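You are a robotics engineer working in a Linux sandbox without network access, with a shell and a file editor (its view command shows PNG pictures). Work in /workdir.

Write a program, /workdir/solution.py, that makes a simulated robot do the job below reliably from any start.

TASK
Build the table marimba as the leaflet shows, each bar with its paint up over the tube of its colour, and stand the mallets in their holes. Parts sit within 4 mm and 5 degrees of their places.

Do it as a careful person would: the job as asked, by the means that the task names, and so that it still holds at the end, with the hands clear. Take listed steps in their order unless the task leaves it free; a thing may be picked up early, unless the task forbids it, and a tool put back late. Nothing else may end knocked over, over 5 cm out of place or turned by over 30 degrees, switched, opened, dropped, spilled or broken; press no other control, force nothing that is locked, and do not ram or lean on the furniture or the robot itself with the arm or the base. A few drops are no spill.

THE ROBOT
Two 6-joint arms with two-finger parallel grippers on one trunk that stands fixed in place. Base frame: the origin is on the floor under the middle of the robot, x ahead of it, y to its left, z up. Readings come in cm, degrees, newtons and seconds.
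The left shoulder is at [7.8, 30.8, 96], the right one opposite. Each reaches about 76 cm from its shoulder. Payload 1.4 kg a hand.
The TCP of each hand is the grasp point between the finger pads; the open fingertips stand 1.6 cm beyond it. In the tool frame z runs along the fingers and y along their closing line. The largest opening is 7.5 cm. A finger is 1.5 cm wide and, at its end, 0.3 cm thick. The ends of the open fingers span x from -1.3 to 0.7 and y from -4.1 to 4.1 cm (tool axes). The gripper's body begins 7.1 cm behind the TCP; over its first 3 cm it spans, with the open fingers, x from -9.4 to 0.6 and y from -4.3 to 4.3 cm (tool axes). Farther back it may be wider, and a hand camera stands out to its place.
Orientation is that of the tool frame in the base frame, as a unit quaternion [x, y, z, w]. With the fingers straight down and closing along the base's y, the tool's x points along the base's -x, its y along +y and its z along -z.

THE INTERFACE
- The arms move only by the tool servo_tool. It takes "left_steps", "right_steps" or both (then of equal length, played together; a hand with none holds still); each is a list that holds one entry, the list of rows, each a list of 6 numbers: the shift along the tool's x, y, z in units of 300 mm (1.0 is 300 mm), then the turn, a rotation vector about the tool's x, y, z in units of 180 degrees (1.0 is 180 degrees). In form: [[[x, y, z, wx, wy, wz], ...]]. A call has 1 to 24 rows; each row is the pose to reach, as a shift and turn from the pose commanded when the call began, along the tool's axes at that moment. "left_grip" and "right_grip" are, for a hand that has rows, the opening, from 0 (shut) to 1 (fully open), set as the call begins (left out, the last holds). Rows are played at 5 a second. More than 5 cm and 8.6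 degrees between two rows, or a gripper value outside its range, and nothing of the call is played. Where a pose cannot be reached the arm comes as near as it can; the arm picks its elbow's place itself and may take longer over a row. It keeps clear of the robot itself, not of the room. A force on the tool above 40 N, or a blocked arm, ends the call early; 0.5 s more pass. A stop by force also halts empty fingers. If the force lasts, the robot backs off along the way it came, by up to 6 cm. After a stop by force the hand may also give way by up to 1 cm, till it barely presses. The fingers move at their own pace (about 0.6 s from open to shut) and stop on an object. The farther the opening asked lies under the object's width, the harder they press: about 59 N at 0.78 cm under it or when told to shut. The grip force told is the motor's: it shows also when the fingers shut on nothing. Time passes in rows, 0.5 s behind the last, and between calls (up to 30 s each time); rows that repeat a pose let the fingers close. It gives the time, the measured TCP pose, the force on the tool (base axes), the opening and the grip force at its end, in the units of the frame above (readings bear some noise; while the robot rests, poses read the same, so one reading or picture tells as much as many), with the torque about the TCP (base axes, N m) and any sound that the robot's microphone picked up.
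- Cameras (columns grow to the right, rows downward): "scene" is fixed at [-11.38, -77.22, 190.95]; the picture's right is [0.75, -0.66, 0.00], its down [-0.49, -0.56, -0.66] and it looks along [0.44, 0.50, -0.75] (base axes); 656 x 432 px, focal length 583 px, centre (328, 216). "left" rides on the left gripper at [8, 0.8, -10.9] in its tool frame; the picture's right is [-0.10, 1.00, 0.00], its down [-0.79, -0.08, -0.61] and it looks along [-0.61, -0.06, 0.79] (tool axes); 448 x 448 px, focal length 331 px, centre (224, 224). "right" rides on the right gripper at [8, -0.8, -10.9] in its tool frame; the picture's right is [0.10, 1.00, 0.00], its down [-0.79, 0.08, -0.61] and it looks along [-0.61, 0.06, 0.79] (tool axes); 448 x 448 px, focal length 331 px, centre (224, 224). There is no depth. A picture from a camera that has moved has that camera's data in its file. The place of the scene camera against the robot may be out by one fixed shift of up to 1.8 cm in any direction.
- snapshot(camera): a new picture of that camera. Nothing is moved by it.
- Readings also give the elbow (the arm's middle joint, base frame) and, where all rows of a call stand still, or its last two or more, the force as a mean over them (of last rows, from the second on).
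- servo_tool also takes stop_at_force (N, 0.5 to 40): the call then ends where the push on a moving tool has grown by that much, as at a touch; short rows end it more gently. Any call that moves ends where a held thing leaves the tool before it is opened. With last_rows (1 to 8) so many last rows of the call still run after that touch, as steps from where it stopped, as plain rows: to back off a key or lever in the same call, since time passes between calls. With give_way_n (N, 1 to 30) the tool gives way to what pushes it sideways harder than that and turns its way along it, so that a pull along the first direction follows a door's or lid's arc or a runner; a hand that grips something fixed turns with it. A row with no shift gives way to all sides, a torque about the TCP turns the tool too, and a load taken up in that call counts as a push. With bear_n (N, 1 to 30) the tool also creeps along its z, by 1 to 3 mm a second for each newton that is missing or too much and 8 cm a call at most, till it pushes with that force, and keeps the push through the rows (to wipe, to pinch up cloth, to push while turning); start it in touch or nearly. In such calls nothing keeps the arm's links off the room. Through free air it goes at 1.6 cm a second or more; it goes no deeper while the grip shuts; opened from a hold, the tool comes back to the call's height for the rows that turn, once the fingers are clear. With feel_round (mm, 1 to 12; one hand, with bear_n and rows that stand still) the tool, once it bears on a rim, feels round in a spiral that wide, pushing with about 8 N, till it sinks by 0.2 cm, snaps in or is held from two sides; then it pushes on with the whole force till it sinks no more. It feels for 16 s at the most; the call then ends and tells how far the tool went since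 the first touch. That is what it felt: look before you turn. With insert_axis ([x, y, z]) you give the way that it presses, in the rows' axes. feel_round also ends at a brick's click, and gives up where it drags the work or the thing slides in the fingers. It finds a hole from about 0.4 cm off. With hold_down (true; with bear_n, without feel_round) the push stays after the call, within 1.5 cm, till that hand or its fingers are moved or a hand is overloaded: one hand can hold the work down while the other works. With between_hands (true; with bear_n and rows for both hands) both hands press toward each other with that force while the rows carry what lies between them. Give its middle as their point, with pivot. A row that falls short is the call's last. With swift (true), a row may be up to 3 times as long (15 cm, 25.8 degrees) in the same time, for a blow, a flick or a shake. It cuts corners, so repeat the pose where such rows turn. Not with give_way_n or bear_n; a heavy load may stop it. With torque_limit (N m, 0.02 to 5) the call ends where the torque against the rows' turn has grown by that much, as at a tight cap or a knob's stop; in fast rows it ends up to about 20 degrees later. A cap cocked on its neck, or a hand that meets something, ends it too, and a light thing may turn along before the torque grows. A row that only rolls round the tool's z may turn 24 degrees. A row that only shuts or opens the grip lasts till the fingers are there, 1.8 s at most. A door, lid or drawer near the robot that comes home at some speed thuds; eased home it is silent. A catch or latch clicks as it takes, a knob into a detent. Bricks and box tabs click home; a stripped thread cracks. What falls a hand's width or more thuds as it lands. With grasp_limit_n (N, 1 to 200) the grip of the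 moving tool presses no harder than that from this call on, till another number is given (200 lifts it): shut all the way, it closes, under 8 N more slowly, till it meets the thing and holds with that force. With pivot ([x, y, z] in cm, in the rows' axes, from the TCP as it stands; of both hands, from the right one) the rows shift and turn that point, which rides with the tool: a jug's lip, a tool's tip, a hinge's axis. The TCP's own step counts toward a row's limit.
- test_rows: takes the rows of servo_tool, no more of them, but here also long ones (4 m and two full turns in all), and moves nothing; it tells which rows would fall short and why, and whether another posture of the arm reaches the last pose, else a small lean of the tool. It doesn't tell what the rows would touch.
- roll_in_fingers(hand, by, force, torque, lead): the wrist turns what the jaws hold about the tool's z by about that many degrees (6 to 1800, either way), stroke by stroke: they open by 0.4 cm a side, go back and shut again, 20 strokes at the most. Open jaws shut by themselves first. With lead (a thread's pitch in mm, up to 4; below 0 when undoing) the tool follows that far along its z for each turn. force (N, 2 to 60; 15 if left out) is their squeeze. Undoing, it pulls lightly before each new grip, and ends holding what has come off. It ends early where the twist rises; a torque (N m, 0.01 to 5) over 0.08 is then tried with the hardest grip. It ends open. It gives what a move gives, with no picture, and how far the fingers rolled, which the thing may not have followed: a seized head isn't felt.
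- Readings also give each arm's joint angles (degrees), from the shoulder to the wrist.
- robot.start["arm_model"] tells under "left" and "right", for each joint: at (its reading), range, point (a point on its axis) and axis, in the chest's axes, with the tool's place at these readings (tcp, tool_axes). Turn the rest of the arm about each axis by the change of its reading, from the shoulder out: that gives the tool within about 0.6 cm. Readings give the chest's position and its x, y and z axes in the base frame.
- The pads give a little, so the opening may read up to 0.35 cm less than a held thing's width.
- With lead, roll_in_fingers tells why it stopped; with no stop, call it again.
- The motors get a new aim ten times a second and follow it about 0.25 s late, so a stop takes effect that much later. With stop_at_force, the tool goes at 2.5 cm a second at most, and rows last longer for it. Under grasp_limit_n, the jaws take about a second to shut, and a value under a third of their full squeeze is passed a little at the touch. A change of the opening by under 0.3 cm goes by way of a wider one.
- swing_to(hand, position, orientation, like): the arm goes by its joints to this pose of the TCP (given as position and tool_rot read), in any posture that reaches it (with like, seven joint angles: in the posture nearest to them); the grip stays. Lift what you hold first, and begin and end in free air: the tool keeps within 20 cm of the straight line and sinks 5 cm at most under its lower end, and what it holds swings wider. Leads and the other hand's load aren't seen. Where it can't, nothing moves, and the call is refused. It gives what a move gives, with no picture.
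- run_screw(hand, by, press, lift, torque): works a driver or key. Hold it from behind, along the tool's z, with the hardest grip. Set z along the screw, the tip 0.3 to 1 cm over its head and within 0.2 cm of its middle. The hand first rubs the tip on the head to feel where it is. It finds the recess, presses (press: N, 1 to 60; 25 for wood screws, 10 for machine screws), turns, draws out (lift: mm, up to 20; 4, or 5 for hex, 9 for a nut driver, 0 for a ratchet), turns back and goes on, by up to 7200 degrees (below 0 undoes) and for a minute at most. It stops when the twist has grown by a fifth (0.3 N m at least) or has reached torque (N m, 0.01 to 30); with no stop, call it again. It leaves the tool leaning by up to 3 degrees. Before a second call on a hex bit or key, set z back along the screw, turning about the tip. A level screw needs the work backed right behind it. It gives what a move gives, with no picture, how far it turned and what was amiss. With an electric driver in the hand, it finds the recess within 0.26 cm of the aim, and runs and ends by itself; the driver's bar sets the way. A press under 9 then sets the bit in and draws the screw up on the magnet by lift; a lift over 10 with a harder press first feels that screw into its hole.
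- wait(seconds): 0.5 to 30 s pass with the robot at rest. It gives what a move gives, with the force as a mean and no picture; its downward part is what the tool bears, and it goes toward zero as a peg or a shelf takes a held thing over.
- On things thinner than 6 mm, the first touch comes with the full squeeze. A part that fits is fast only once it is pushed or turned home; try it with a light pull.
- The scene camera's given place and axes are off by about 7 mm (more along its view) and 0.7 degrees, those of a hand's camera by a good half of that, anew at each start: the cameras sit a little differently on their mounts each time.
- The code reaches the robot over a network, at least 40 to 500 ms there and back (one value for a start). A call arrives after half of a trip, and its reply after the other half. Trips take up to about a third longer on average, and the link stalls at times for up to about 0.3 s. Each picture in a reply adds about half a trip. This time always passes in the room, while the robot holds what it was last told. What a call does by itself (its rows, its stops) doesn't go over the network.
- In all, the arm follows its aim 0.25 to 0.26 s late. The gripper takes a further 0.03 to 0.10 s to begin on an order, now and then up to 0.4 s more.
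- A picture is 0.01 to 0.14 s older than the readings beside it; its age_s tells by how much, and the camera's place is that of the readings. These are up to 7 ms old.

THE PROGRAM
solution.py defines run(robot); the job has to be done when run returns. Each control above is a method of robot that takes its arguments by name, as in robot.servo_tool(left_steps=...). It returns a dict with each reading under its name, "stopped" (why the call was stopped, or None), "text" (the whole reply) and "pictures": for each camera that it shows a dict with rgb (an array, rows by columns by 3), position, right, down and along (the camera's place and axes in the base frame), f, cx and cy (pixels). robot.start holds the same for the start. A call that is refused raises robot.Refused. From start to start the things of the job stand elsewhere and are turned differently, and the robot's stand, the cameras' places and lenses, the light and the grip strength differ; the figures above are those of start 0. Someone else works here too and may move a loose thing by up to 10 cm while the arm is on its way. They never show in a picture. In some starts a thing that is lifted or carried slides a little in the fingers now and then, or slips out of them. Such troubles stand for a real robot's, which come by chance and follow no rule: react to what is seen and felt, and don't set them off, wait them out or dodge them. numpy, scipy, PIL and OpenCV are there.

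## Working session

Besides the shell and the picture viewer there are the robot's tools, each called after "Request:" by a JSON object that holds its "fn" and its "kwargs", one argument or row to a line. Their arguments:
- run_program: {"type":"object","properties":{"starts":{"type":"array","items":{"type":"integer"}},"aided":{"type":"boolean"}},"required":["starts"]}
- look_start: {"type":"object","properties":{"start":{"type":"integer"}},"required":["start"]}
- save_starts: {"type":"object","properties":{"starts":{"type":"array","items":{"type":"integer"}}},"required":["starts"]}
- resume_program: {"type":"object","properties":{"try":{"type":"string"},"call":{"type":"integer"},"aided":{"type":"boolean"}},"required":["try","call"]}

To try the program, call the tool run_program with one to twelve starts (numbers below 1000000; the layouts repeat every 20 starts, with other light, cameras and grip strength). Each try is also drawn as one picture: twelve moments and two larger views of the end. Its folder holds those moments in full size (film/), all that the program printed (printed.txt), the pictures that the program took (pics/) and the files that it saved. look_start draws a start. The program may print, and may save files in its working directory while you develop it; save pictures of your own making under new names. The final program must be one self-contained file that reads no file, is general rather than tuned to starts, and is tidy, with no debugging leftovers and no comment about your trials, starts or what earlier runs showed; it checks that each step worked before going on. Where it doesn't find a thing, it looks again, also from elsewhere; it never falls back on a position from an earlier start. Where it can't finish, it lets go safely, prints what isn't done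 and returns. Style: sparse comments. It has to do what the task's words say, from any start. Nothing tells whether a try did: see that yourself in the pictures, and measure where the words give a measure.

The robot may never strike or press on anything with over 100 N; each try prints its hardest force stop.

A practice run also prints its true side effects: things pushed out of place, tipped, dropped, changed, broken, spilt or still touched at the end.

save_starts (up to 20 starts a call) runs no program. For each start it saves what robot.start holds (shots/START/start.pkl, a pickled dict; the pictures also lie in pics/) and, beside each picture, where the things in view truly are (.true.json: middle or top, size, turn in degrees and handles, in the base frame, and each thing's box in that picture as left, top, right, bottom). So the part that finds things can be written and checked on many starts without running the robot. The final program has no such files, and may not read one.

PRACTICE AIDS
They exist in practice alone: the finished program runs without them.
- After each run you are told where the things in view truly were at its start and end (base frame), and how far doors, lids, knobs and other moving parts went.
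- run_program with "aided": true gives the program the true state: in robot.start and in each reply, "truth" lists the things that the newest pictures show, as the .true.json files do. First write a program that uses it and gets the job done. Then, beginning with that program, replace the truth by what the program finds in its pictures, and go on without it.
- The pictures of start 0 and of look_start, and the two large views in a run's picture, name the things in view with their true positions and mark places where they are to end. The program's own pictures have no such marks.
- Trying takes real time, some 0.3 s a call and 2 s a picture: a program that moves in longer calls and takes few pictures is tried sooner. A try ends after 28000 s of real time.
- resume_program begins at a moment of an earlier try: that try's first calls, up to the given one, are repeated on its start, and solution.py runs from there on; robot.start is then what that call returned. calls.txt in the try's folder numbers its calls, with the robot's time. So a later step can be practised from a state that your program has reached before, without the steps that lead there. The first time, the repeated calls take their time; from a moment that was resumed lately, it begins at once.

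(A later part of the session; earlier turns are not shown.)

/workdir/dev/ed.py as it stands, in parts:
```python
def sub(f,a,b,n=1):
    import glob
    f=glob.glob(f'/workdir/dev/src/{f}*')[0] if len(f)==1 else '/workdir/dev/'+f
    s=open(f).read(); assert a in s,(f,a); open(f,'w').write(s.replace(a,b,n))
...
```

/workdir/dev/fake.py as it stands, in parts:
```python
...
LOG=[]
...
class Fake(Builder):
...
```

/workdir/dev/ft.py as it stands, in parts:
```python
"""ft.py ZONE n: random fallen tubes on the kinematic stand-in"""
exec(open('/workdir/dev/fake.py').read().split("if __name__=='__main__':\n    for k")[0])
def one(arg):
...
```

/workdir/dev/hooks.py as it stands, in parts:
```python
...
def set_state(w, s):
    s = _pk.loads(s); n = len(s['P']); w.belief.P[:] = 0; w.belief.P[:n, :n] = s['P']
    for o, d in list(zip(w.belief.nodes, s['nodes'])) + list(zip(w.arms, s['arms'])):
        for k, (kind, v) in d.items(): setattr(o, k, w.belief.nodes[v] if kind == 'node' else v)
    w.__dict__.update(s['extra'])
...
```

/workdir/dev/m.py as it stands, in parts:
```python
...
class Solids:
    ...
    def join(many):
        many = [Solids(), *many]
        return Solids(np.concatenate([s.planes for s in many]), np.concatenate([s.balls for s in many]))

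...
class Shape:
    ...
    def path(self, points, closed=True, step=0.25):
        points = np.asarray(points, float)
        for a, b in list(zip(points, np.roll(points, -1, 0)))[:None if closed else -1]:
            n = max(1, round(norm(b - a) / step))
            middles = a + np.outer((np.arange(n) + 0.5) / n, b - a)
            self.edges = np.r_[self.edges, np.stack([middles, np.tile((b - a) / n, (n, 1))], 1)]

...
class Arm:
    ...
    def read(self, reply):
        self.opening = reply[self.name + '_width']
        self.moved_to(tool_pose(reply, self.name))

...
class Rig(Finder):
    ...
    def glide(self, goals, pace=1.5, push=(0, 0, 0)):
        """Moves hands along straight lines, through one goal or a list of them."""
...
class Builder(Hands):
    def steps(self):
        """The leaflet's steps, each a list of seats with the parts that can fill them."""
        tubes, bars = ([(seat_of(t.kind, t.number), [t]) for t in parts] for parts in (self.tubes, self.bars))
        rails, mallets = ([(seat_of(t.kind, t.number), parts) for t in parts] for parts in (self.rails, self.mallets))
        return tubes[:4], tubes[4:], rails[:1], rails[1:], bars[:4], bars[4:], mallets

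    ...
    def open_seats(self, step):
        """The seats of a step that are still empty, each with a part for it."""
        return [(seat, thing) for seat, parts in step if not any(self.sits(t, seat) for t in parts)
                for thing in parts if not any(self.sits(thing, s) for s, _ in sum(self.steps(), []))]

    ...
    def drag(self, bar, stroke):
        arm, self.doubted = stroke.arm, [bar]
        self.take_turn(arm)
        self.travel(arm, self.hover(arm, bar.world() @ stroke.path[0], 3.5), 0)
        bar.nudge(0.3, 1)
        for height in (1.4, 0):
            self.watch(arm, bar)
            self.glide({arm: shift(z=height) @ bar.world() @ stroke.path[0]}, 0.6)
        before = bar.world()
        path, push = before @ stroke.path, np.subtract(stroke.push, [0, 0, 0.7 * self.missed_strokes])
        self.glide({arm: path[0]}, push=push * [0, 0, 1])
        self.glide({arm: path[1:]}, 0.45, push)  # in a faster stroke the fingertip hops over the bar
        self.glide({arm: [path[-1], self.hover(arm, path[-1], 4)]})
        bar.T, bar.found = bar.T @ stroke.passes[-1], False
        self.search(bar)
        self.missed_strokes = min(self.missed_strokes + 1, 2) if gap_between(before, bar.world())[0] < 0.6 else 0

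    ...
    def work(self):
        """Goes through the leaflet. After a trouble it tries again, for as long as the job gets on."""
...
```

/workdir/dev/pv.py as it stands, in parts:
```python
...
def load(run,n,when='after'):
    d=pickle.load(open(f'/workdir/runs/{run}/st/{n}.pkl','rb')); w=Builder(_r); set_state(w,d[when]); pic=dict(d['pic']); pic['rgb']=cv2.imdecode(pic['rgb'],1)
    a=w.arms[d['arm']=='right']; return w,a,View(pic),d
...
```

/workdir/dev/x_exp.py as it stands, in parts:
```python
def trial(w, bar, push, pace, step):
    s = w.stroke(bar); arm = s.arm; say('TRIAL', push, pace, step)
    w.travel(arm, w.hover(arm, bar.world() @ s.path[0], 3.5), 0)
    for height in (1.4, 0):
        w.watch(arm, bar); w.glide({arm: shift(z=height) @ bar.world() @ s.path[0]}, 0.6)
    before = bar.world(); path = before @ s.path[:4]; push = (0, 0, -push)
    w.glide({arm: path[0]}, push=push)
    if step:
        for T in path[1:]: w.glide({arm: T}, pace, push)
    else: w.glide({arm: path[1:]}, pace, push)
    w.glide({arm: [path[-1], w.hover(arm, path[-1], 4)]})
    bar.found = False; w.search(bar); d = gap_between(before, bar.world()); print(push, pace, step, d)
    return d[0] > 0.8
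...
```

```bash
cd /workdir/dev; cat src/f_world.py; cat build.py; cat fake.py
```

```text
# ---------------------------------------------------------------- seeing

TABLE_TINT = np.array([0.04, 0.03, -0.07], np.float32)
ON_REST = shift(z=MALLET_LEVEL) @ turn(Y, 90)
YAWS = {'frame': np.arange(-40, 41, 4), 'tube': [0], 'rail': np.arange(-90, 90, 2)}
ANYWHERE = (3, 3, 0.03), (0.2, 0.2, 10)  # the doubt about a first guess on the table
TUMBLES = {  # how a part may lie after a fall
    'tube': turn(Y, [0, 180, 25, 60, 85, 110, 150]),
    'mallet': turn(Y, [88, 70, 110, 50, 130]),
    'bar': turn(Y, [0, 0, 0, 18, 18, 42, 42]) @ turn(X, [0, 180, 90, 0, 180, 0, 180]),
    'rail': turn(X, [0, 0, 0, 15, -15]) @ turn(Y, [0, 90, -90, 0, 0]),
}


class World:
    def __init__(self, robot):
        self.robot, self.belief = robot, Belief()
        self.arms = [Arm(self.belief, robot.start, name) for name in ('left', 'right')]
        self.table = Node(self.belief, None, shift(z=74.5), spread((0, 0, 1.5), 0))
        self.frame = Thing(self.belief, 'frame', 0, frame_shape())
        self.tubes = [Thing(self.belief, 'tube', k, tube_shape(k)) for k in range(8)]
        self.rails = [Thing(self.belief, 'rail', k, rail_shape()) for k in range(2)]
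        self.bars = [Thing(self.belief, 'bar', k, bar_shape(k)) for k in range(8)]
        self.mallets = [Thing(self.belief, 'mallet', k, mallet_shape()) for k in range(2)]
        self.rests = [Thing(self.belief, 'rest', k, rest_shape()) for k in range(2)]
        self.things = [self.frame, *self.tubes, *self.rails, *self.bars, *self.mallets, *self.rests]
        self.rail_ends = [Thing(self.belief, 'rail', 0, rail_shape([arm.side])) for arm in self.arms]
        self.sights = deque(maxlen=3)  # the last views, each with the table's pose in it
        self.tints, self.region, self.doubted, self.missed_strokes = {}, None, [], 0
        self.load, self.width, self.origin = None, 0.0, None  # the part in hand, its width there, and where it was taken

    def known(self, but=()):
        return [t for t in self.things + self.rail_ends if t.found and t not in but]

    def look(self, arm, wanted=()):
        """Takes a picture and updates all that it shows. Returns the things that it showed for certain."""
        picture = self.robot.snapshot(camera=arm.name)['pictures'][arm.name]
        arm.moved_to(camera_pose(picture) @ inv(arm.mount))
        return self.digest(arm, View(picture), wanted)

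    def digest(self, arm, view, wanted):
        self.find_fingers(arm, view)
        self.balance(arm, view)
        seen, eye = [], inv(arm.camera.world())
        shares = {t: view.shows(place(eye @ t.world(), t.shape.edges[::4, 0] if len(t.shape.edges) else t.shape.spots)).mean()
                  for t in self.known()}
        for thing in sorted(shares, key=lambda t: (t is not self.frame, norm((eye @ t.world())[:3, 3]))):
            if shares[thing] > 0.02 and self.measure(arm, view, thing):
                seen.append(thing)
        self.sights.append((view, inv(arm.camera.world()) @ self.table.world()))
        for thing in wanted:
            if thing not in seen and self.seek(arm, view, thing, seen):
                seen.append(thing)
        return seen

    def find_fingers(self, arm, view):
        """The fingers in the picture tell where the camera sits on the hand."""
        fingers = finger_shape(arm.opening)
        if arm.fingers_seen < 8 and arm.opening > 4 and not arm.held:
            A, doubt = self.belief.link(arm.hand, arm.camera)
            fit = view.fit(fingers, inv(arm.camera.T), doubt, Solids())
            if fit and fit.edges > 0.45:
                self.belief.learn(A, doubt, fit)
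                arm.fingers_seen += 1
        view.fingers = fingers.solids.moved(inv(arm.camera.T), 0.1)
        for points in np.split(fingers.skin, [8, 15, 23, 30]):
            view.cover(place(inv(arm.camera.T), points))
        view.maps.clear()

    def blinds(self, arm, view, thing=None):
        eye = inv(arm.camera.world())
        return Solids.join([view.fingers] + [t.shape.solids.moved(eye @ t.world()) for t in self.known([thing])])

    def relief(self, but=()):
        """A function that gives the height of what stands on the table at points (x, y)."""
        solids = Solids.join([t.shape.solids.moved(inv(self.table.world()) @ t.world()) for t in self.known(but)])
        heights = solids.tops(np.c_[tuple(grid(np.arange(0, 110, 0.5), np.arange(-95, 95, 0.5)))]).reshape(220, 380)
        return lambda x, y: heights[(2 * x + 0.5).astype(int).clip(0, 219), (2 * y + 190.5).astype(int).clip(0, 379)]

    def on_table(self, arm, view, step, height=0.0):
        """Points of a grid above the table that lie in the picture."""
        x, y = grid(np.arange(24, 86, step), np.arange(-70, 70, step))
        points = np.c_[x, y, np.full(len(x), height)]
        seen = place(inv(arm.camera.world()) @ self.table.world(), points)
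        ok = view.shows(seen) & (norm(seen) < 75)
        return points[ok], seen[ok]

    def balance(self, arm, view):
        """Colours are judged against that of the table."""
        points, seen = self.on_table(arm, view, 1.5)
        seen = seen[(points[:, X] > 36) & (points[:, X] < 76) & (abs(points[:, Y]) < 48)]
        seen = seen[~self.blinds(arm, view).hide(seen)]
        if len(seen) > 60 or arm.name not in self.tints:
            samples = view.image[view.index(seen)] if len(seen) > 60 else view.image[view.free > 0]
            self.tints[arm.name] = np.median(np.log(samples), 0) - TABLE_TINT
        view.tint = self.tints[arm.name]

    def believable(self, fit):
        return bool(fit and fit.length > 15 and fit.surprise < 40 and fit.edges + 0.1 * min(fit.colour, 0) > 0.36 + 1.2 / fit.length ** 0.5)

    def convincing(self, fit):
        return (self.believable(fit) and fit.length > 45 and min(fit.colour, fit.paint) > 0
                and fit.edges + 0.2 * fit.colour > 0.55 + 2.2 / fit.length ** 0.5)

    def measure(self, arm, view, thing):
        A, doubt = self.belief.link(thing, arm.camera)
        fit = view.fit(thing.shape, inv(arm.camera.world()) @ thing.world(), doubt, self.blinds(arm, view, thing))
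        if self.believable(fit):
            self.belief.learn(A, doubt, fit)
            thing.match = fit.edges
            return fit

    def guesses(self, arm, view, thing, seen):
        """The few poses, set straight on the table, at which the thing's colours fit the picture best."""
        camera, shape = inv(self.table.world()) @ arm.camera.world(), thing.shape
        stance, round_one = ON_REST if thing.kind == 'mallet' else np.eye(4), thing.kind == 'tube'
        points = self.on_table(arm, view, 0.5 if round_one else 0.8, shape.spots[:, Z].max() * round_one)[0]
        points = points[norm(points - camera[:3, 3]) < (70 if thing is self.frame else 55)]
        if len(points):
            taken = Solids.join([t.shape.fences.moved(inv(self.table.world()) @ t.world()) for t in seen if t.kind == thing.kind])
            points = points[taken.distance((points * [1, 1, 0] + stance[:3, 3] + [0, 0, 0.3])[:, None], 0) > 1]
        x, y, _ = points.T
        grow = 7 if thing is self.frame else 1
        places = shift(x, y) @ turn(Z, np.arctan2(y - camera[Y, 3], x - camera[X, 3]) / RAD * round_one)
        found = []
        for T in turn(Z, YAWS.get(thing.kind, np.arange(0, 360, 6))) @ stance:
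            far_off = shift(150, 0, -250) @ T
            spots = np.nonzero(~shape.solids.moved(far_off).hide(place(far_off, shape.spots)))[0]
            rare = spots[shape.colours[spots] == shape.colours[spots[:1]]] if thing is not self.frame else spots
            poses = inv(camera) @ places @ T
            poses = poses[view.colour_score(shape, rare[::max(1, len(rare) // 4)], poses, grow) > 0.5]
            scores = (view.colour_score(shape, spots, poses, grow) + 0.3 * view.colour_score(shape, spots, poses).clip(0)) / max(len(spots), 8)
            found += zip(scores[scores > 0.3], poses[scores > 0.3])
        poses, best = camera @ np.reshape([T for _, T in sorted(found, key=lambda f: -f[0])], (-1, 4, 4)), []
        while len(poses) and len(best) < 3:
            best.append(poses[0])
            poses = poses[norm(poses[:, :2, 3] - poses[0, :2, 3]) > 2]
        return best

    def crowded(self, thing, T):
        """Whether another thing is already at the pose."""
        middle = place(T, thing.shape.solids.balls[:1, :3])
        return any(t.kind == thing.kind and norm(t.world()[:3, 3] - T[:3, 3]) < 1.1
                   or thing.fallen and t.shape.solids.moved(t.world()).distance(middle[None], 0)[0] < -0.1 for t in self.known([thing]))

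    def seek(self, arm, view, thing, seen):
        """Looks anywhere in the picture for the thing, set straight on the table."""
        eye = inv(arm.camera.world())
        others = Solids.join([view.fingers] + [t.shape.solids.moved(eye @ t.world()) for t in seen])
        before, best = (thing.parent, thing.T, thing.found, self.belief.P.copy()), (0, None, None)
        for T in self.guesses(arm, view, thing, seen):
            thing.set_on(self.table, T, *ANYWHERE)
            fit = view.fit(thing.shape, eye @ thing.world(), self.belief.link(thing, arm.camera)[1], others, seeded=True)
            if self.convincing(fit) and fit.spots >= 0.24 * len(thing.shape.spots) and not self.crowded(thing, thing.world() @ exp(fit.twist)):
                best = max(best, (fit.edges + 0.4 * fit.colour, T, fit), key=lambda b: b[0])
        thing.parent, thing.T, thing.found, self.belief.P = before
        if best[2]:
            thing.set_on(self.table, best[1], *ANYWHERE)
            self.belief.learn(*self.belief.link(thing, arm.camera), best[2])
        return bool(best[2])


Find = namedtuple('Find', 'score where witnesses straight')


class Traces:
    """Where some views show the two colours of a thing and no known thing explains them. Poses are in the table's frame."""

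    def __init__(self, thing, sights, others, relief, front):
        self.thing, self.relief, self.front = thing, relief, front
        self.surface, self.normals = thing.shape.solids.surface(211)
        self.kinds = 1 - thing.shape.painted(*self.surface.T)
        self.solids = Solids.join([shape.solids.moved(T) for shape, T in others])
        self.sights = []
        for view, eye in sights:
            solids, charts = self.solids.moved(eye), []
            for name, radius in zip(thing.shape.colours[[0, -1]], (1.1, 1.7)):
                explained = np.zeros(view.free.shape, np.uint8)
                points = np.concatenate([place(eye @ T, shape.spots[shape.colours == name]) for shape, T in others])
                for point in points[view.shows(points, -20) & (solids.free_share(points) > 0.97)]:
                    cv2.circle(explained, view.project(point).astype(int).tolist(), int(view.f * radius / point[Z]), 1, -1)
                charts.append(cv2.GaussianBlur(np.clip(view.colour(name), -0.7, 1 - 0.9 * explained), (0, 0), 1.5))
            v, u = grid(*(np.arange(1.5, n, 4) for n in view.free.shape))
            depths = 99 * solids.free_share(99 * view.rays(np.c_[u, v])).reshape(len(view.free) // 4, -1)
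            self.sights.append((view, eye, np.array(charts), depths))

    def misfit(self, poses):
        """How far the thing would float, sink into the table, or lie before its front edge."""
        x, y, z = np.moveaxis(place(poses, self.surface[::7]), -1, 0)
        return ((z - self.relief(x, y)).min(1) - 0.9).clip(0) + (-0.3 - z.min(1)).clip(0) + (self.front - x.mean(1)).clip(0)

    def cover(self, poses, step=1):
        """How much of its colours the thing would cover at each pose. Some of both counts more than much of one."""
        total, kinds = -self.misfit(poses), self.kinds[::step]
        for view, eye, charts, depths in self.sights:
            points, outward = place(eye @ poses, self.surface[::step]), self.normals[::step] @ (eye @ poses)[:, :3, :3].swapaxes(1, 2)
            v, u = view.index(points)
            areas = (-points * outward).sum(-1).clip(0) * (points[..., Z] < depths[v // 4, u // 4] + 0.5) / norm(points).clip(15) ** 3
            covered = charts[kinds, v, u] * areas @ np.eye(2)[kinds] * 300 * step
            total += (covered / np.sqrt(abs(covered) + 1)).sum(1)
        return total

    def scatter(self, count=5000):
        """Random poses at which a point of the thing lies on a pixel of its colour."""
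        poses = [np.eye(4)]
        for (view, eye, charts, _), kind in itertools.product(self.sights, (0, 1)):
            pixels, camera = np.argwhere(charts[kind] > 0.4)[:, ::-1], inv(eye)
            if len(pixels):
                rays = view.rays(RANDOM.choice(pixels, count)) @ camera[:3, :3].T
                far = (22 * RANDOM.random(count) ** 1.5 - camera[Z, 3]) / rays[:, Z]
                attitudes = turn(Z, RANDOM.uniform(0, 360, count)) @ RANDOM.choice(TUMBLES[self.thing.kind], count)
                points = RANDOM.choice(self.surface[self.kinds == kind], count)
                tries = shift(*(camera[:3, 3] + rays * far[:, None]).T) @ attitudes @ shift(*-points.T)
                poses += list(tries[(far > 8) & (far < 55) & (self.misfit(tries) < 0.5)])
        return np.array(poses)

    def likeliest(self):
        """A few unlike poses that cover most, bred from the scattered ones."""
        *middle, size = self.thing.shape.solids.balls[0]
        poses, centre = self.scatter(), shift(*middle)
        for keep, scale, step in ((150, 1, 5), (100, 1, 3), (60, 0.8, 3), (40, 0.7, 2), (24, 0.6, 2), (16, 0.5, 1), (10, 0.4, 1), (7, 0.3, 1), (5, 0, 1)):
            scores, best = self.cover(poses, step), []
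            marks = np.c_[(poses @ centre)[:, :3, 3], 3 * poses[:, :3, Z]]
            for _ in range(keep):
                best.append(scores.argmax())
                apart = norm(marks - marks[best[-1]])
                scores -= 99 * (apart < 1.8) + (apart < 6) * 2 / keep
            steps = RANDOM.normal(size=(1500 // keep, keep, 6)) * scale * np.repeat([0.7, 40 / size], 3)
            poses = np.r_[poses[best], poses[best * len(steps)] @ centre @ exp(steps.reshape(-1, 6)) @ inv(centre)]
        return poses[:keep]

    def fit(self, T, doubt):
        """Fits the thing's edges to all the views, near a pose. Returns the better pose, and how well each view agrees."""
        sights = sorted(self.sights, key=lambda sight: norm((sight[1] @ T)[:3, 3]))
        for _ in range(2):
            merits, left = [], doubt
            for view, eye, *_ in sights:
                wide = left + spread(0.25, 1)
                fit = view.fit(self.thing.shape, eye @ T, wide, Solids.join([view.fingers, self.solids.moved(eye)]), seeded=True)
                if fit and fit.length > 15:
                    merits.append(max(min(fit.length, 150) ** 0.5 * (fit.edges - 0.5) - fit.surprise / 15, -3))
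                    gain = left @ np.linalg.inv(wide) * (merits[-1] > -1)
                    T, left = T @ exp(gain @ fit.twist), left - gain @ (wide - fit.doubt) @ gain.T
            if max(merits, default=-9) < 0:
                break
            doubt = np.linalg.inv(np.linalg.inv(doubt) + np.linalg.inv(left + spread(0.3, 3)))
        return T, np.array(merits)


class Finder(World):
    """Finds things that have fallen, and may lie in any way, from the last views together."""

    def candidates(self, thing, traces, guesses):
        """Where the thing may be: each time what it is on, its pose there, and the doubt about its place and attitude."""
        loose = [*traces.likeliest(), *[thing.T] * (thing.parent is self.table)]
        flat = [shift(*T[:2, 3]) @ turn(Z, yaw_of(T)) for T in loose if lean_of(T) < 25 and T[Z, 3] < 2.5 and thing.kind != 'mallet']
        seats = [seat_of(thing.kind, k).pose for k in range(8 if thing.kind in ('tube', 'bar') else 2)]
        if thing.kind == 'tube':
            seats = [shift(z=height - TUBE_HEIGHT[thing.number]) @ T for T, height in zip(seats, TUBE_HEIGHT)]
        return ([(self.table, T, 1.5, 14) for T in loose] + [(self.table, T, *ANYWHERE) for T in [*guesses, *flat]]
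                + [(self.frame, T, (0.15, 0.15, 0.3), 1.5) for T in seats])

    def locate(self, thing, guesses=()):
        """Sets the thing where the views agree best, if anywhere."""
        others = [(t.shape, inv(self.table.world()) @ t.world()) for t in self.known([thing])]
        traces, best = Traces(thing, self.sights, others, self.relief([thing]), self.frame.T[X, 3] - 34), Find(2, None, 0, False)
        for parent, T, move, rotate in self.candidates(thing, traces, guesses):
            base, plain = inv(self.table.world()) @ parent.world(), np.min(rotate) < 2
            if traces.cover((base @ T)[None])[0] > 0:
                T, merits = traces.fit(base @ T, thing.level_doubt(move, rotate, T))
                cover = traces.cover(T[None])[0]
                score = (merits.sum() + cover / 2) * (1.15 if plain else 1)
                if score > best.score and min(cover, merits.sum()) > 0.3 and not self.crowded(thing, self.table.world() @ T):
                    where = parent, inv(base) @ T, np.minimum(move, 0.4), np.minimum(rotate, 4)
                    best = Find(score, where, (merits > 0.7).sum(), plain and parent is self.table)
        thing.found = bool(best.where)
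        if thing.found:
            thing.set_on(*best.where)
        say('LOCATE', thing.name, thing.found and (thing.world()[:3, 3], round(lean_of(thing.world()))), round(best.score, 1), best[2:])
        return best

    def seek(self, arm, view, thing, seen):
        if not thing.fallen:
            return super().seek(arm, view, thing, seen)
        return bool(self.locate(thing, self.guesses(arm, view, thing, seen)).where)
import glob,sys,re
def source(): return ''.join(open(f).read() for f in sorted(glob.glob('/workdir/dev/src/[a-z]_*.py')))
open('/workdir/dev/m.py','w').write(source())
if len(sys.argv)>1:
    s=source()
    if sys.argv[1]!='final': s+='\n\n'+open('/workdir/dev/hooks.py').read()+'\n\n'+''.join(open('/workdir/dev/'+f).read() for f in sys.argv[1:] if f!='dev')
    else: s=re.sub(r'(?m)^ *(say|listing)\(.*\n','',s)
    open('/workdir/solution.py','w').write(s)
"""fake.py K..: the job's logic on a kinematic stand-in"""
exec(open('/workdir/dev/off.py').read().split("if __name__=='__main__':\n    print")[0])
LOG=[]
def say(*a):
    s=' '.join(map(str,a))
    if s.split()[0] in ('FIT_IN','SET_DOWN','DRAG','TROUBLE','RECOVER'): LOG.append(s)
def checkpoint(*a): pass
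Joints.PLAY=0
class Fake(Builder):
    def follow(self,paths,grips=None,push=None):
        for a,p in paths.items(): a.joints.q=p[-1].copy()
        if grips: self.grip(grips,False)
    def grip(self,grips,still=True):
        for a,g in grips.items(): a.opening=self.width-.1 if g==0 and still and self.load else g
    def look(self,arm,wanted=()):
        for t in wanted: t.found=True
        for t in self.known(): t.match=1
        return self.known()
    def expect_frame(self,seen): pass
    def look_over(self): pass
    def lower(self,arms,seat,heights,pace,press=0,offsets=(0,0)): Builder.lower(self,arms,seat,heights-.3*bool(press),pace,0,offsets)
    def drag(self,bar,s):
        if s.push[2]<-3: s=s._replace(passes=s.passes[:2])
        Builder.drag(self,bar,s)
def filled(k,seed=0):
    w=world_of(k,Fake); rng=np.random.default_rng(k+seed); fx,fy=w.frame.T[:2,3]
    for i,ref,dx in ((4,None,-12.5),(2,None,-12.5),(7,4,6.6),(5,4,13.2),(6,2,6.6),(0,2,13.2)):
        if not w.bars[i].found:
            x,y=(fx+dx,fy+35*(1 if i==2 else -1)) if ref is None else w.bars[ref].T[:2,3]+[dx,rng.uniform(-3,3)]
            w.bars[i].set_on(w.table,shift(x,y)@turn(Z,90+rng.uniform(-5,5)),0,0)
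    for t in w.tubes:
        if not t.found: t.set_on(w.frame,seat_of('tube',t.number).pose,0,0)
    w.region=ConvexHull(np.concatenate([place(t.world(),t.shape.skin)[:,:2] for t in w.known()]+[[[fx-27,fy-50],[fx-27,fy+50]]])).equations
    return w
if __name__=='__main__':
    for k in [int(x) for x in sys.argv[1:] if x[0]!='-']:
        w=filled(k); LOG.clear(); t0=time.time(); end='ok'
        try:
            w.draw_in()
            if '-a' not in sys.argv:
                for t in w.tubes+w.rails: t.set_on(w.frame,seat_of(t.kind,t.number).pose,0,0)
            w.work(); end=[t.name for s in w.steps() for _,t in w.open_seats(s)] or 'ok'
        except Exception as e: end=repr(e)
        if '-v' in sys.argv: print('\n'.join(' '.join(l.split())[:190] for l in LOG[:45]))
        short=lambda l:{'FIT_IN':'+','SET_DOWN':'>','DRAG':'~','TROUBLE':'!','RECOVER':'R'}[l.split()[0]]+(l.split()+[''])[1][:3]+(l.split('score ')[1][1:3] if 'score' in l and l[0]!='D' else '')
        print(k,f'{time.time()-t0:.0f}s',end,' '.join(map(short,LOG[:45])),flush=True)
```

```bash
cd /workdir/dev; cat > e_.py <<'EOF'
from ed import *
sub('i', """        self.glide({arm: path[1:]}, 0.45, push)  # in a faster stroke the fingertip hops over the bar
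""", """        for T in path[1:]:
            self.glide({arm: T}, 1, push)
""")
EOF
python e_.py; python build.py; cat q0.py; cat hooks.py | head -120; cat x_res.py; cat res.sh; cat off.py | head -40
```

```text
import sys,pickle,time,glob
exec(open('/workdir/dev/m.py').read()); exec(open('/workdir/dev/hooks.py').read()); DEV['offline']=True
def say(*a): print(*a)
class R: pass
_r=R(); _r.start=pickle.load(open('/workdir/shots/0/start.pkl','rb'))
def ck(run,n):
    w=Builder(_r); set_state(w,pickle.load(open(f'/workdir/runs/{run}/ck/{n}.pkl','rb'))); return w
# ================= development hooks (not part of the final program)
import pickle as _pk, time as _tm, os as _os, traceback as _tb
np.set_printoptions(suppress=True, precision=2, linewidth=220)
DEV = dict(calls=0, pics=0, t=0, f=None)
def say(*a):
    if DEV['f'] is None: DEV['f'] = open('log.txt', 'a', buffering=1)
    print(f"[{DEV['calls']} t={DEV['t']:.0f}]", *a, file=DEV['f'])
def get_state(w):
    ix = {id(n): k for k, n in enumerate(w.belief.nodes)}
    def enc(v): return ('node', ix[id(v)]) if id(v) in ix else ('val', v)
    def st(o): return {k: enc(v) for k, v in o.__dict__.items() if k not in ('belief', 'shape', 'slot')}
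    return _pk.dumps(dict(P=w.belief.P, nodes=[st(n) for n in w.belief.nodes], arms=[st(a) for a in w.arms], extra={k: getattr(w, k) for k in ('tints', 'region') if hasattr(w, k)}))
def set_state(w, s):
    s = _pk.loads(s); n = len(s['P']); w.belief.P[:] = 0; w.belief.P[:n, :n] = s['P']
    for o, d in list(zip(w.belief.nodes, s['nodes'])) + list(zip(w.arms, s['arms'])):
        for k, (kind, v) in d.items(): setattr(o, k, w.belief.nodes[v] if kind == 'node' else v)
    w.__dict__.update(s['extra'])
class Spy:
    def __init__(s, robot): s.r = robot; s.start = robot.start; s.Refused = robot.Refused; s.last = None
    def __getattr__(s, name):
        def call(**kw):
            r = getattr(s.r, name)(**kw); DEV['calls'] += 1; DEV['t'] = r.get('t', DEV['t']); s.last = r
            if name == 'snapshot': DEV['pic'] = r['pictures'][kw['camera']]; DEV['truth'] = r.get('truth')
            else:
                DEV['reply'] = r
                for l in r['text'].split('\n'):
                    if l and not (l.startswith(('t:', 'left_', 'right_', 'chest')) or 'joints allow' in l): say('   >>', l)
            return r
        return call
_read = Arm.read
def _r(a, reply): _read(a, reply); a.force = np.array(reply[a.name + '_force'])
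Arm.read = _r
_digest, _measure, _seek, _fit, _follow = World.digest, World.measure, World.seek, View.fit, Rig.follow
def _f(s, shape, T, doubt, others, seeded=False):
    f = _fit(s, shape, T, doubt, others, seeded); s.__dict__.setdefault('fits', []).append((shape, T, f, seeded)); return f
View.fit = _f
def fits_text(w, view, seen):
    names = {id(t.shape): ('+' if t in seen else '-') + t.name for t in w.things + w.rail_ends}
    return ' | '.join(f"{'?' * sd}{names.get(id(s), 'fing')} {f.length:.0f} e{f.edges:.2f} c{f.colour:.1f}/{f.paint:.1f}/{f.spots} s{f.surprise:.0f}" for s, T, f, sd in view.__dict__.get('fits', []) if f and (not sd or f.edges > .5))
def _d(w, arm, view, wanted):
    if DEV.get('offline'): return _digest(w, arm, view, wanted)
    _os.makedirs('st', exist_ok=True); n = DEV['pics']; DEV['pics'] += 1; before = get_state(w); t0 = _tm.process_time(); p0 = arm.pose()
    seen = _digest(w, arm, view, wanted)
    pic = dict(DEV.get('pic') or w.robot.start['pictures'][arm.name]); pic['rgb'] = cv2.imencode('.png', pic['rgb'])[1]
    _pk.dump(dict(before=before, after=get_state(w), arm=arm.name, pic=pic, wanted=[w.things.index(t) for t in wanted], seen=[(w.things + w.rail_ends).index(t) for t in seen], truth=DEV.get('truth'), calls=DEV['calls']), open(f'st/{n}.pkl', 'wb'))
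    say(f'PIC {n} {arm.name} at', arm.pose()[:3, 3], 'corr', log(inv(p0) @ arm.pose()), f'{_tm.process_time() - t0:.1f}s', fits_text(w, view, seen))
    return seen
World.digest = _d
def _fo(w, paths, grips=None, **o):
    q0 = {a: a.joints.true() for a in paths}
    ok = False
    try: _follow(w, paths, grips, **o); ok = True
    finally: _mv(w, paths, q0, ok)
def _mv(w, paths, q0, ok):
    for a, p in paths.items():
        g = a.at(p[-1]); last = p[-1] - (p[-2] if len(p) > 1 else q0[a])
        say(f'mv {a.name} n={len(p)} to', g[:3, 3], 'err', a.pose()[:3, 3] - g[:3, 3], 'dq', a.joints.true() - p[-1], 'last', last, 'F', a.force, 'w', a.opening, '' if ok else 'SHORT')
Rig.follow = _fo
_play = Rig.play
def _pp(w, moves, grips=None):
    rec = {a.name: dict(q0=a.joints.q.copy(), c0=inverse(a.base, a.command)[0], c=inverse(a.base, m)[0], held=a.held and a.held.name, call=DEV['calls']) for a, m in moves.items()}
    ok = _play(w, moves, grips)
    for a in moves: rec[a.name].update(q1=a.joints.q.copy(), ok=ok, F=a.force, grip=bool(grips))
    if not DEV.get('offline'): _pk.dump(rec, open('moves.pkl', 'ab'))
    return ok
Rig.play = _pp
def checkpoint(w, tag):
    _os.makedirs('ck', exist_ok=True); _pk.dump(get_state(w), open(f"ck/{DEV['calls']}.pkl", 'wb')); say('CHECKPOINT', DEV['calls'], tag)
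def resume(w, folder):
    """restores the checkpoint whose arm readings match robot.start"""
    import glob
    best = None
    for f in glob.glob(folder + '/ck/*.pkl'):
        s = _pk.load(open(f, 'rb')); set_state(w, s)
        d = sum(abs(a.joints.q - inverse(a.base, tool_pose(w.robot.start, a.name))[0]).sum() for a in w.arms)
        if best is None or d < best[0]: best = (d, f, s)
    set_state(w, best[2]); DEV['calls'] = int(_os.path.basename(best[1])[:-4]); say('RESUMED', best[:2])
    for a in w.arms: a.read(w.robot.start)
def listing(w):
    for t in w.things:
        T = t.world(); say('   ', t.name, t.found, T[:3, 3], 'yaw %.1f' % yaw_of(T))
    for a in w.arms: say('   ', a.name, 'off', a.joints.offset, 'cam', log(inv(a.mount) @ a.camera.T), 'sd', np.sqrt(np.diag(a.hand.belief.P)[a.joints.slot]))
    say('    table', w.table.T[2, 3])
def traced(cls, name, show=lambda *a, **k: ''):
    f = getattr(cls, name)
    def g(w, *a, **k):
        say(name.upper(), show(*a, **k))
        try: return f(w, *a, **k)
        except Trouble as e:
            if not hasattr(e, 'told'): e.told = 1; say('TROUBLE', e, [f'{x.name}:{x.lineno}' for x in _tb.extract_tb(e.__traceback__) if x.name != 'g'])
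            raise
    setattr(cls, name, g)
def _pl(p): return f'{p.arm.name} score {p.score:.2f} tilt {180 - lean_of(p.hold):.0f} hold {p.hold[:3, 3]} goal {p.goal[:3, 3]} yaw {yaw_of(p.goal):.0f}'
traced(Builder, 'fit_in', lambda t, ps, seat: f'{t.name} at {t.world()[:3, 3]} ' + ' & '.join(map(_pl, ps)))
traced(Builder, 'set_down', lambda t, p: f'{t.name} at {t.world()[:3, 3]} yaw {yaw_of(t.world()):.0f} ' + _pl(p))
traced(Builder, 'drag', lambda t, s: f'{t.name} at {t.world()[:3, 3]} yaw {yaw_of(t.world()):.0f} score {s.score:.2f} n {len(s.path)} push {s.push[2]} tilt {180 - lean_of(s.path[0]):.0f} q {s.arm.solve(t.world() @ s.path[0])[0].round()} -> {(t.world() @ s.passes[-1])[:2, 3]} {yaw_of(t.world() @ s.passes[-1]):.0f}')
traced(Builder, 'search', lambda t: t.name)
traced(Builder, 'look_over'); traced(Builder, 'recover')
_adv = Builder.advance
def _a(w, *a):
    checkpoint(w, 'advance')
    try: return _adv(w, *a)
    except Trouble as e:
        if not hasattr(e, 'told'): say('TROUBLE', e)
        raise
Builder.advance = _a
_run = run
def run(robot):
    try: _run(Spy(robot))
    except Exception: say(_tb.format_exc()); print(_tb.format_exc()[-300:])
def run(robot):
    import glob
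    spy = Spy(robot); spy.start = dict(robot.wait(seconds=0.5))
    w = Builder(spy); resume(w, '/workdir/runs/FOLDER'); listing(w)
    try: w.work()
    except Exception: say(_tb.format_exc()); print(_tb.format_exc()[-200:])
#!/bin/bash
sed "s/FOLDER/$1/" x_res.py > x_now.py; python build.py x_now.py
exec(open('/workdir/dev/pv.py').read().split("if __name__")[0])
from lay import layout
def world_of(k,cls=None):
    w=(cls or Hands)(_r); w.table.T=shift(z=74.3); n={'rail':0,'mallet':0}
    L=layout(k); fy=[t for t in L if t['name']=='marimba frame'][0]['centre'][1]
    for t in L:
        nm=t['name']; x,y,_=t['centre']; yaw=t.get('yaw',t.get('turn',t.get('yaw_deg')))
        if nm=='marimba frame': w.frame.set_on(w.table,shift(x,y)@turn(Z,yaw+90),0,0)
        elif nm=='pin rail': w.rails[n['rail']].set_on(w.table,shift(x,y)@turn(Z,yaw+90),0,0); n['rail']+=1
        elif nm=='marimba mallet':
            T=shift(x,y)@turn(Z,yaw+(90 if y>fy else -90)); i=n['mallet']; n['mallet']+=1
            w.mallets[i].set_on(w.table,T@ON_REST,0,0); w.rests[i].set_on(w.table,T,0,0)
        elif 'tube' in nm: w.tubes[PAINTS.index(nm.split('-')[0])].set_on(w.table,shift(x,y),0,0)
        elif 'tipped' in nm: w.bars[PAINTS.index(nm.split('-')[0])].set_on(w.table,shift(x,y)@turn(Z,yaw+90),0,0)
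    return w
if __name__=='__main__':
    print(layout(0)[0].keys())
    for k in range(20):
        w=world_of(k)
        for t in w.tubes: t.set_on(w.frame,seat_of('tube',t.number).pose,0,0)
        out=[]
        for r in sorted([r for r in w.rails if r.found],key=lambda r:r.T[0,3]):
            out.append([(round(float(p.score),2),round(180-lean_of(p.hold))) for p in w.pin_plan(r,w.frame.world()@seat_of('rail',0).pose)])
        print(k,w.frame.T[:2,3],round(yaw_of(w.frame.T)),out,'green/orange x',[round(w.bars[i].T[0,3]) for i in (3,1)],len(w.missing()))
```

```bash
cd /workdir/dev; ls ../runs | tail -30; ls ../runs/028_start127 | head -50; grep -n "CHECKPOINT\|TROUBLE\|SET_DOWN\|DRAG\|FIT_IN" ../runs/028_start127/log.txt | tail -30 | cut -c1-170
```

```text
023_start8
023_start9
024_start108
024_start111
024_start112
024_start113
024_start114
024_start115
024_start116
024_start117
024_start118
024_start119
025_start115
026_start115
027_start115
028_start120
028_start121
028_start122
028_start123
028_start124
028_start125
028_start126
028_start127
028_start129
028_start130
028_start133
028_start135
029_start135
030_start135
031_start135
calls.txt
ck
film
film.png
log.txt
moves.pkl
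pics
printed.txt
solution.py
st
579:[461 t=828] CHECKPOINT 461 advance
580:[461 t=828] DRAG orange bar at [ 66.88 -41.38  74.16] yaw 123 score 0.03 n 7 push -1.3 tilt 45 q [-19.  64.  61.  11.  -9. -99.] -> [ 69.76 -36.83] -7
592:[471 t=854] CHECKPOINT 471 advance
593:[471 t=854] DRAG green bar at [78.33 36.62 74.11] yaw 77 score 0.03 n 4 push -1.3 tilt 53 q [ -1.  87.  20.  21. -11. -98.] -> [76.47 37.4 ] -123
606:[483 t=887] CHECKPOINT 483 advance
607:[483 t=887] DRAG green bar at [76.39 37.18 74.15] yaw 63 score 0.06 n 4 push -1.3 tilt 49 q [ -1.  78.  30.  24. -10. -69.] -> [74.77 38.4 ] -137
619:[493 t=911] CHECKPOINT 493 advance
620:[493 t=911] DRAG green bar at [74.55 38.12 74.15] yaw 48 score 0.06 n 4 push -1.3 tilt 37 q [ -0.  78.  23.  43.  -8. -70.] -> [73.3  39.71] -152
632:[503 t=935] CHECKPOINT 503 advance
633:[503 t=935] FIT_IN green bar at [73.32 39.49 74.15] left score 0.37 tilt 45 hold [-3.75  0.    1.72] goal [63.62  2.24 87.15] yaw -5
661:[528 t=974] CHECKPOINT 528 advance
662:[528 t=974] TROUBLE no way to mount the orange bar
669:[533 t=990] CHECKPOINT 533 advance
670:[533 t=990] TROUBLE no way to mount the orange bar
676:[537 t=998] CHECKPOINT 537 advance
677:[537 t=998] TROUBLE no way to mount the orange bar
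683:[541 t=1006] CHECKPOINT 541 advance
684:[541 t=1006] TROUBLE no way to mount the orange bar
690:[545 t=1014] CHECKPOINT 545 advance
691:[545 t=1014] TROUBLE no way to mount the orange bar
697:[549 t=1022] CHECKPOINT 549 advance
698:[549 t=1022] TROUBLE no way to mount the orange bar
704:[553 t=1030] CHECKPOINT 553 advance
705:[553 t=1030] TROUBLE no way to mount the orange bar
711:[557 t=1038] CHECKPOINT 557 advance
712:[557 t=1038] TROUBLE no way to mount the orange bar
718:[561 t=1045] CHECKPOINT 561 advance
719:[561 t=1045] TROUBLE no way to mount the orange bar
725:[565 t=1053] CHECKPOINT 565 advance
726:[565 t=1053] TROUBLE no way to mount the orange bar
```

```bash
cd /workdir/dev; cat > fk2.py <<'EOF'
"""fk2.py RUN CALL: the job's logic from a checkpoint on a kinematic stand-in"""
exec(open('/workdir/dev/fake.py').read().split("if __name__=='__main__':\n    for k in [int")[0])
import pickle
run_,n=sys.argv[1],sys.argv[2]
w=Fake(_r); set_state(w,pickle.load(open(f'/workdir/runs/{run_}/ck/{n}.pkl','rb')))
t0=time.time()
try: w.work(); end=[t.name for s in w.steps() for _,t in w.open_seats(s)] or 'ok'
except Exception as e:
    import traceback; end=repr(e); traceback.print_exc()
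print('\n'.join(' '.join(l.split())[:170] for l in LOG[:45])); print(end, time.time()-t0)
EOF
(timeout 550 python fk2.py 028_start127 528 > ../tmp/fk_a.txt 2>&1 &); timeout 550 python fk2.py 028_start127 461 > ../tmp/fk_b.txt 2>&1; sleep 5; cat ../tmp/fk_a.txt; echo; cat ../tmp/fk_b.txt
```

```text
SET_DOWN blue bar at [47.78 1.87 74.16] yaw -135 left score 0.42 tilt 25 hold [ 2.5 -0. 1.88] goal [60. 28. 74.15] yaw 150
SET_DOWN orange bar at [ 70.11 -36.7 74.15] yaw 167 right score 0.24 tilt 25 hold [ 6.25 -0. 1.88] goal [48. -6. 74.15] yaw -75
FIT_IN orange bar at [48.23 -5.53 74.15] left score 0.28 tilt 40 hold [0. 0. 1.78] goal [64.36 11.03 87.16] yaw -5
FIT_IN white bar at [ 45.83 -23.96 74.18] right score 0.98 tilt 40 hold [0. 0. 1.78] goal [ 62.17 -15.28 87.14] yaw -5
FIT_IN teal bar at [ 51.44 -32.58 74.15] right score 0.35 tilt 45 hold [-3.75 0. 1.72] goal [63.27 -2.13 87.15] yaw -5
SET_DOWN purple bar at [44.15 24.13 74.16] yaw -14 left score 0.40 tilt 25 hold [0. 0. 1.88] goal [46. 14. 74.15] yaw -90
FIT_IN purple bar at [46.37 14.21 74.15] right score 0.45 tilt 40 hold [0. 0. 1.78] goal [ 62.54 -10.9 87.14] yaw 175
SET_DOWN blue bar at [60.26 28.35 74.15] yaw 150 left score 0.37 tilt 25 hold [ 1.25 -0. 1.88] goal [48. 12. 74.15] yaw 75
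FIT_IN blue bar at [48.36 12.21 74.15] right score 0.42 tilt 45 hold [0. 0. 1.72] goal [62.9 -6.51 87.15] yaw -5
FIT_IN mallet at [ 40.59 -13.72 76.44] right score 0.88 tilt 64 hold [-0.45 0. -2.78] goal [ 61.79 -19.87 90.71] yaw 15
FIT_IN mallet at [39.17 8.76 76.46] left score 0.63 tilt 64 hold [-0.45 0. -2.78] goal [65.11 19.99 90.74] yaw -15
ok 88.93122601509094

SET_DOWN blue bar at [47.78 1.87 74.17] yaw -135 left score 0.41 tilt 25 hold [0. 0. 1.88] goal [50. 30. 74.16] yaw -180
SET_DOWN orange bar at [ 66.88 -41.38 74.16] yaw 123 right score 0.22 tilt 40 hold [ 5. -0. 1.78] goal [48. -6. 74.16] yaw -90
FIT_IN orange bar at [48.23 -5.64 74.16] left score 0.26 tilt 40 hold [0. 0. 1.78] goal [64.37 11.01 87.17] yaw -5
DRAG green bar at [78.33 36.62 74.1 ] yaw 77 score 0.03 n 4 push -1.3 tilt 53 q [ -1. 87. 20. 21. -11. -98.] -> [76.47 37.4 ] -123
DRAG green bar at [76.47 37.4 74.1 ] yaw -123 score 0.06 n 4 push -1.3 tilt 45 q [ -1. 80. 23. 33. -9. -70.] -> [74.99 38.76] -143
DRAG green bar at [74.99 38.76 74.1 ] yaw -143 score 0.07 n 4 push -1.3 tilt 41 q [ 3. 76. 27. 37. -10. -42.] -> [74.06 40.56] -163
FIT_IN green bar at [74.06 40.56 74.1 ] left score 0.38 tilt 45 hold [ 3.75 -0. 1.72] goal [63.63 2.24 87.17] yaw 175
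FIT_IN white bar at [ 45.83 -23.96 74.19] right score 0.98 tilt 40 hold [0. 0. 1.78] goal [ 62.14 -15.29 87.15] yaw -5
FIT_IN teal bar at [ 51.44 -32.58 74.16] right score 0.35 tilt 45 hold [-3.75 0. 1.72] goal [63.26 -2.14 87.16] yaw -5
SET_DOWN purple bar at [44.16 24.13 74.17] yaw -14 left score 0.40 tilt 20 hold [0. 0. 1.89] goal [48. 14. 74.16] yaw -105
FIT_IN purple bar at [48.29 13.95 74.16] right score 0.45 tilt 40 hold [0. 0. 1.78] goal [ 62.51 -10.91 87.15] yaw 175
SET_DOWN blue bar at [50.25 30.08 74.16] yaw -180 left score 0.37 tilt 15 hold [0. 0. 1.89] goal [48. 12. 74.16] yaw 75
FIT_IN blue bar at [48.29 11.93 74.16] right score 0.42 tilt 45 hold [0. 0. 1.72] goal [62.88 -6.53 87.16] yaw -5
FIT_IN mallet at [ 40.59 -13.72 76.45] right score 0.88 tilt 64 hold [-0.45 0. -2.78] goal [ 61.75 -19.88 90.72] yaw 15
FIT_IN mallet at [39.18 8.76 76.47] left score 0.64 tilt 64 hold [-0.45 0. -2.78] goal [65.14 19.97 90.75] yaw -15
ok 96.820077419281
```

```bash
cd /workdir/dev; export OMP_NUM_THREADS=1 OPENBLAS_NUM_THREADS=1; (python fake.py 0 1 2 3 4 5 6 7 8 9 > f1.txt 2>&1 &); python fake.py 10 11 12 13 14 15 16 17 18 19 > f2.txt 2>&1; sleep 30; cat f1.txt f2.txt | cut -c1-260
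```

```text
Still running in the background as job /tmp/bash_jobs.1000/f000ee0ef72c (pid 10531).
```

```bash
cd /workdir/dev; pgrep -af fake.py; cat f1.txt f2.txt | cut -c1-260
```

```text
0 118s ok +yel.5 >pur.4 ~red +red.8 ~gre +gre.3 >whi.7 ~blu >blu.7 ~ora >ora.3 +ora.4 +whi.0 +blu.9 >tea.3 +tea.3 >pur.4 +pur.4 +mal.8 >mal.5 +mal.6
1 120s ok +yel.7 >pur.5 ~red +red.9 ~gre +gre.3 >tea.4 >whi.8 ~blu >blu.4 ~ora >ora.3 +ora.4 +whi.9 +blu.6 +tea.4 +pur.3 +mal.8 +mal.5
2 116s ok +yel.9 >pur.6 ~red +red.0 >whi.4 ~blu >blu.7 ~ora >ora.3 +ora.4 ~gre +gre.4 +whi.9 +blu.9 +pur.3 +tea.3 +mal.8 >mal.5 +mal.6
3 132s ok +yel.8 ~pur >pur.4 ~red +red.9 ~gre +gre.4 >whi.9 ~blu >blu.6 ~ora >ora.3 +ora.4 +whi.0 +blu.8 +tea.3 >pur.3 +pur.4 +mal.8 +mal.6
4 124s ok +yel.6 >pur.4 ~red +red.0 >whi.8 ~blu >blu.6 ~ora >ora.3 +ora.4 ~gre +gre.4 +whi.9 +blu.7 >tea.3 +tea.3 >pur.3 +pur.4 +mal.8 +mal.4
5 118s ok +yel.9 >pur.3 ~red +red.0 >whi.5 ~blu >blu.5 ~ora >ora.3 +ora.4 ~gre +gre.4 +whi.9 +blu.6 +pur.2 >tea.3 +tea.4 +mal.8 +mal.4
6 104s ok +yel.8 >pur.5 ~red +red.9 ~gre +gre.3 >whi.5 ~blu >blu.8 ~ora >ora.3 +ora.4 +blu.9 +whi.9 +pur.3 +tea.4 +mal.8 +mal.7
7 113s ok +yel.6 >pur.6 ~red +red.9 >whi.5 ~blu >blu.7 ~ora >ora.3 +ora.4 ~gre ~gre ~gre +gre.3 +whi.9 +blu.8 +pur.3 +tea.3 +mal.8 +mal.6
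8 125s ok +yel.0 >pur.7 ~red +red.1 ~gre +gre.4 >whi.8 ~blu >blu.6 ~ora >ora.4 +ora.5 +whi.9 +blu.7 +tea.4 +pur.3 +mal.8 +mal.8
9 128s ok +yel.6 ~pur >pur.4 ~red +red.9 ~gre +gre.3 >whi.8 ~blu ~ora ~ora >ora.3 +ora.4 +whi.9 +blu.8 +tea.3 >pur.3 +pur.4 +mal.8 +mal.8
10 123s ok +yel.9 >pur.6 ~red +red.9 >whi.8 ~blu >blu.4 ~ora >ora.4 +ora.4 ~gre +gre.4 +whi.9 +pur.3 >blu.3 +blu.4 >tea.4 +tea.4 +mal.8 +mal.5
11 127s ok +yel.8 >pur.4 ~red +red.9 >whi.9 >tea.7 ~blu >blu.8 ~ora >ora.3 +ora.4 ~gre +gre.4 +whi.0 +blu.9 +tea.4 >pur.4 +pur.4 +mal.8 +mal.5
12 110s ok >yel.7 +yel.8 >pur.6 ~red +red.9 ~gre +gre.3 >whi.7 ~blu ~ora >ora.3 +ora.4 +whi.0 +blu.8 +pur.3 +tea.3 +mal.7 +mal.7
13 117s ok >yel.6 +yel.7 >pur.4 ~red +red.9 >whi.8 ~blu >blu.7 ~ora >ora.3 +ora.4 ~gre ~gre ~gre +gre.3 +whi.9 +blu.8 +pur.4 +tea.4 +mal.8 +mal.8
14 142s ok +yel.8 >pur.4 ~red +red.9 >whi.8 ~blu >blu.7 ~ora >ora.3 +ora.4 ~gre +gre.3 +whi.9 +blu.9 >tea.3 +tea.3 >pur.4 +pur.4 +mal.8 +mal.4
15 103s ok >yel.6 +yel.7 >pur.6 ~red +red.9 ~gre +gre.3 >whi.8 ~blu ~ora >ora.3 +ora.4 +whi.8 +blu.7 +pur.3 +tea.3 +mal.8 +mal.7
16 109s ok >yel.8 +yel.9 >pur.4 ~red +red.0 >whi.8 ~blu >blu.8 ~ora >ora.4 +ora.4 ~gre +gre.4 +whi.0 +blu.9 +tea.4 +pur.3 +mal.4 +mal.4
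17 105s ok +yel.8 >pur.4 ~red +red.0 >whi.7 ~blu >blu.7 ~ora >ora.3 +ora.4 ~gre +gre.3 +whi.9 +blu.8 >tea.3 +tea.3 >pur.3 +pur.4 +mal.8 +mal.3 !the R
18 112s ok +yel.8 >pur.7 ~red +red.9 >whi.6 >tea.7 ~blu >blu.6 ~ora >ora.3 +ora.4 ~gre +gre.3 +whi.0 +blu.8 +tea.4 +pur.3 +mal.4 +mal.4
19 117s ok +yel.5 >pur.3 ~red +red.0 >whi.9 ~blu >blu.7 ~ora >ora.4 +ora.4 ~gre ~gre +gre.2 +whi.0 +blu.9 +tea.4 >pur.4 +pur.4 +mal.8 +mal.8
```

```bash
cd /workdir/dev; export OMP_NUM_THREADS=1 OPENBLAS_NUM_THREADS=1; python fake.py 17 -v 2>&1 | tail -6 | cut -c1-300
```

```text
FIT_IN teal bar at [ 52. -28. 74.3] right score 0.38 tilt 45 hold [ 2.5 -0. 1.72] goal [63.67 -0.38 87.36] yaw -173
FIT_IN mallet at [37.2 -7.1 76.6] left score 0.84 tilt 89 hold [-0.5 0. -2.99] goal [60.96 21.65 90.93] yaw -53
FIT_IN mallet at [38. 13.7 76.6] right score 0.37 tilt 94 hold [-0.49 0.09 -3.03] goal [ 65.84 -18.05 90.93] yaw 87
TROUBLE the right arm cannot reach that far ['fit_in:1623', 'let_go:1581', 'glide:1128']
RECOVER
17 103s ok +yel.8 >pur.6 ~red +red.0 >whi.7 ~blu >blu.7 ~ora >ora.3 +ora.4 ~gre +gre.3 +whi.8 +blu.8 +pur.3 >tea.3 +tea.3 +mal.8 +mal.3 !the R
```

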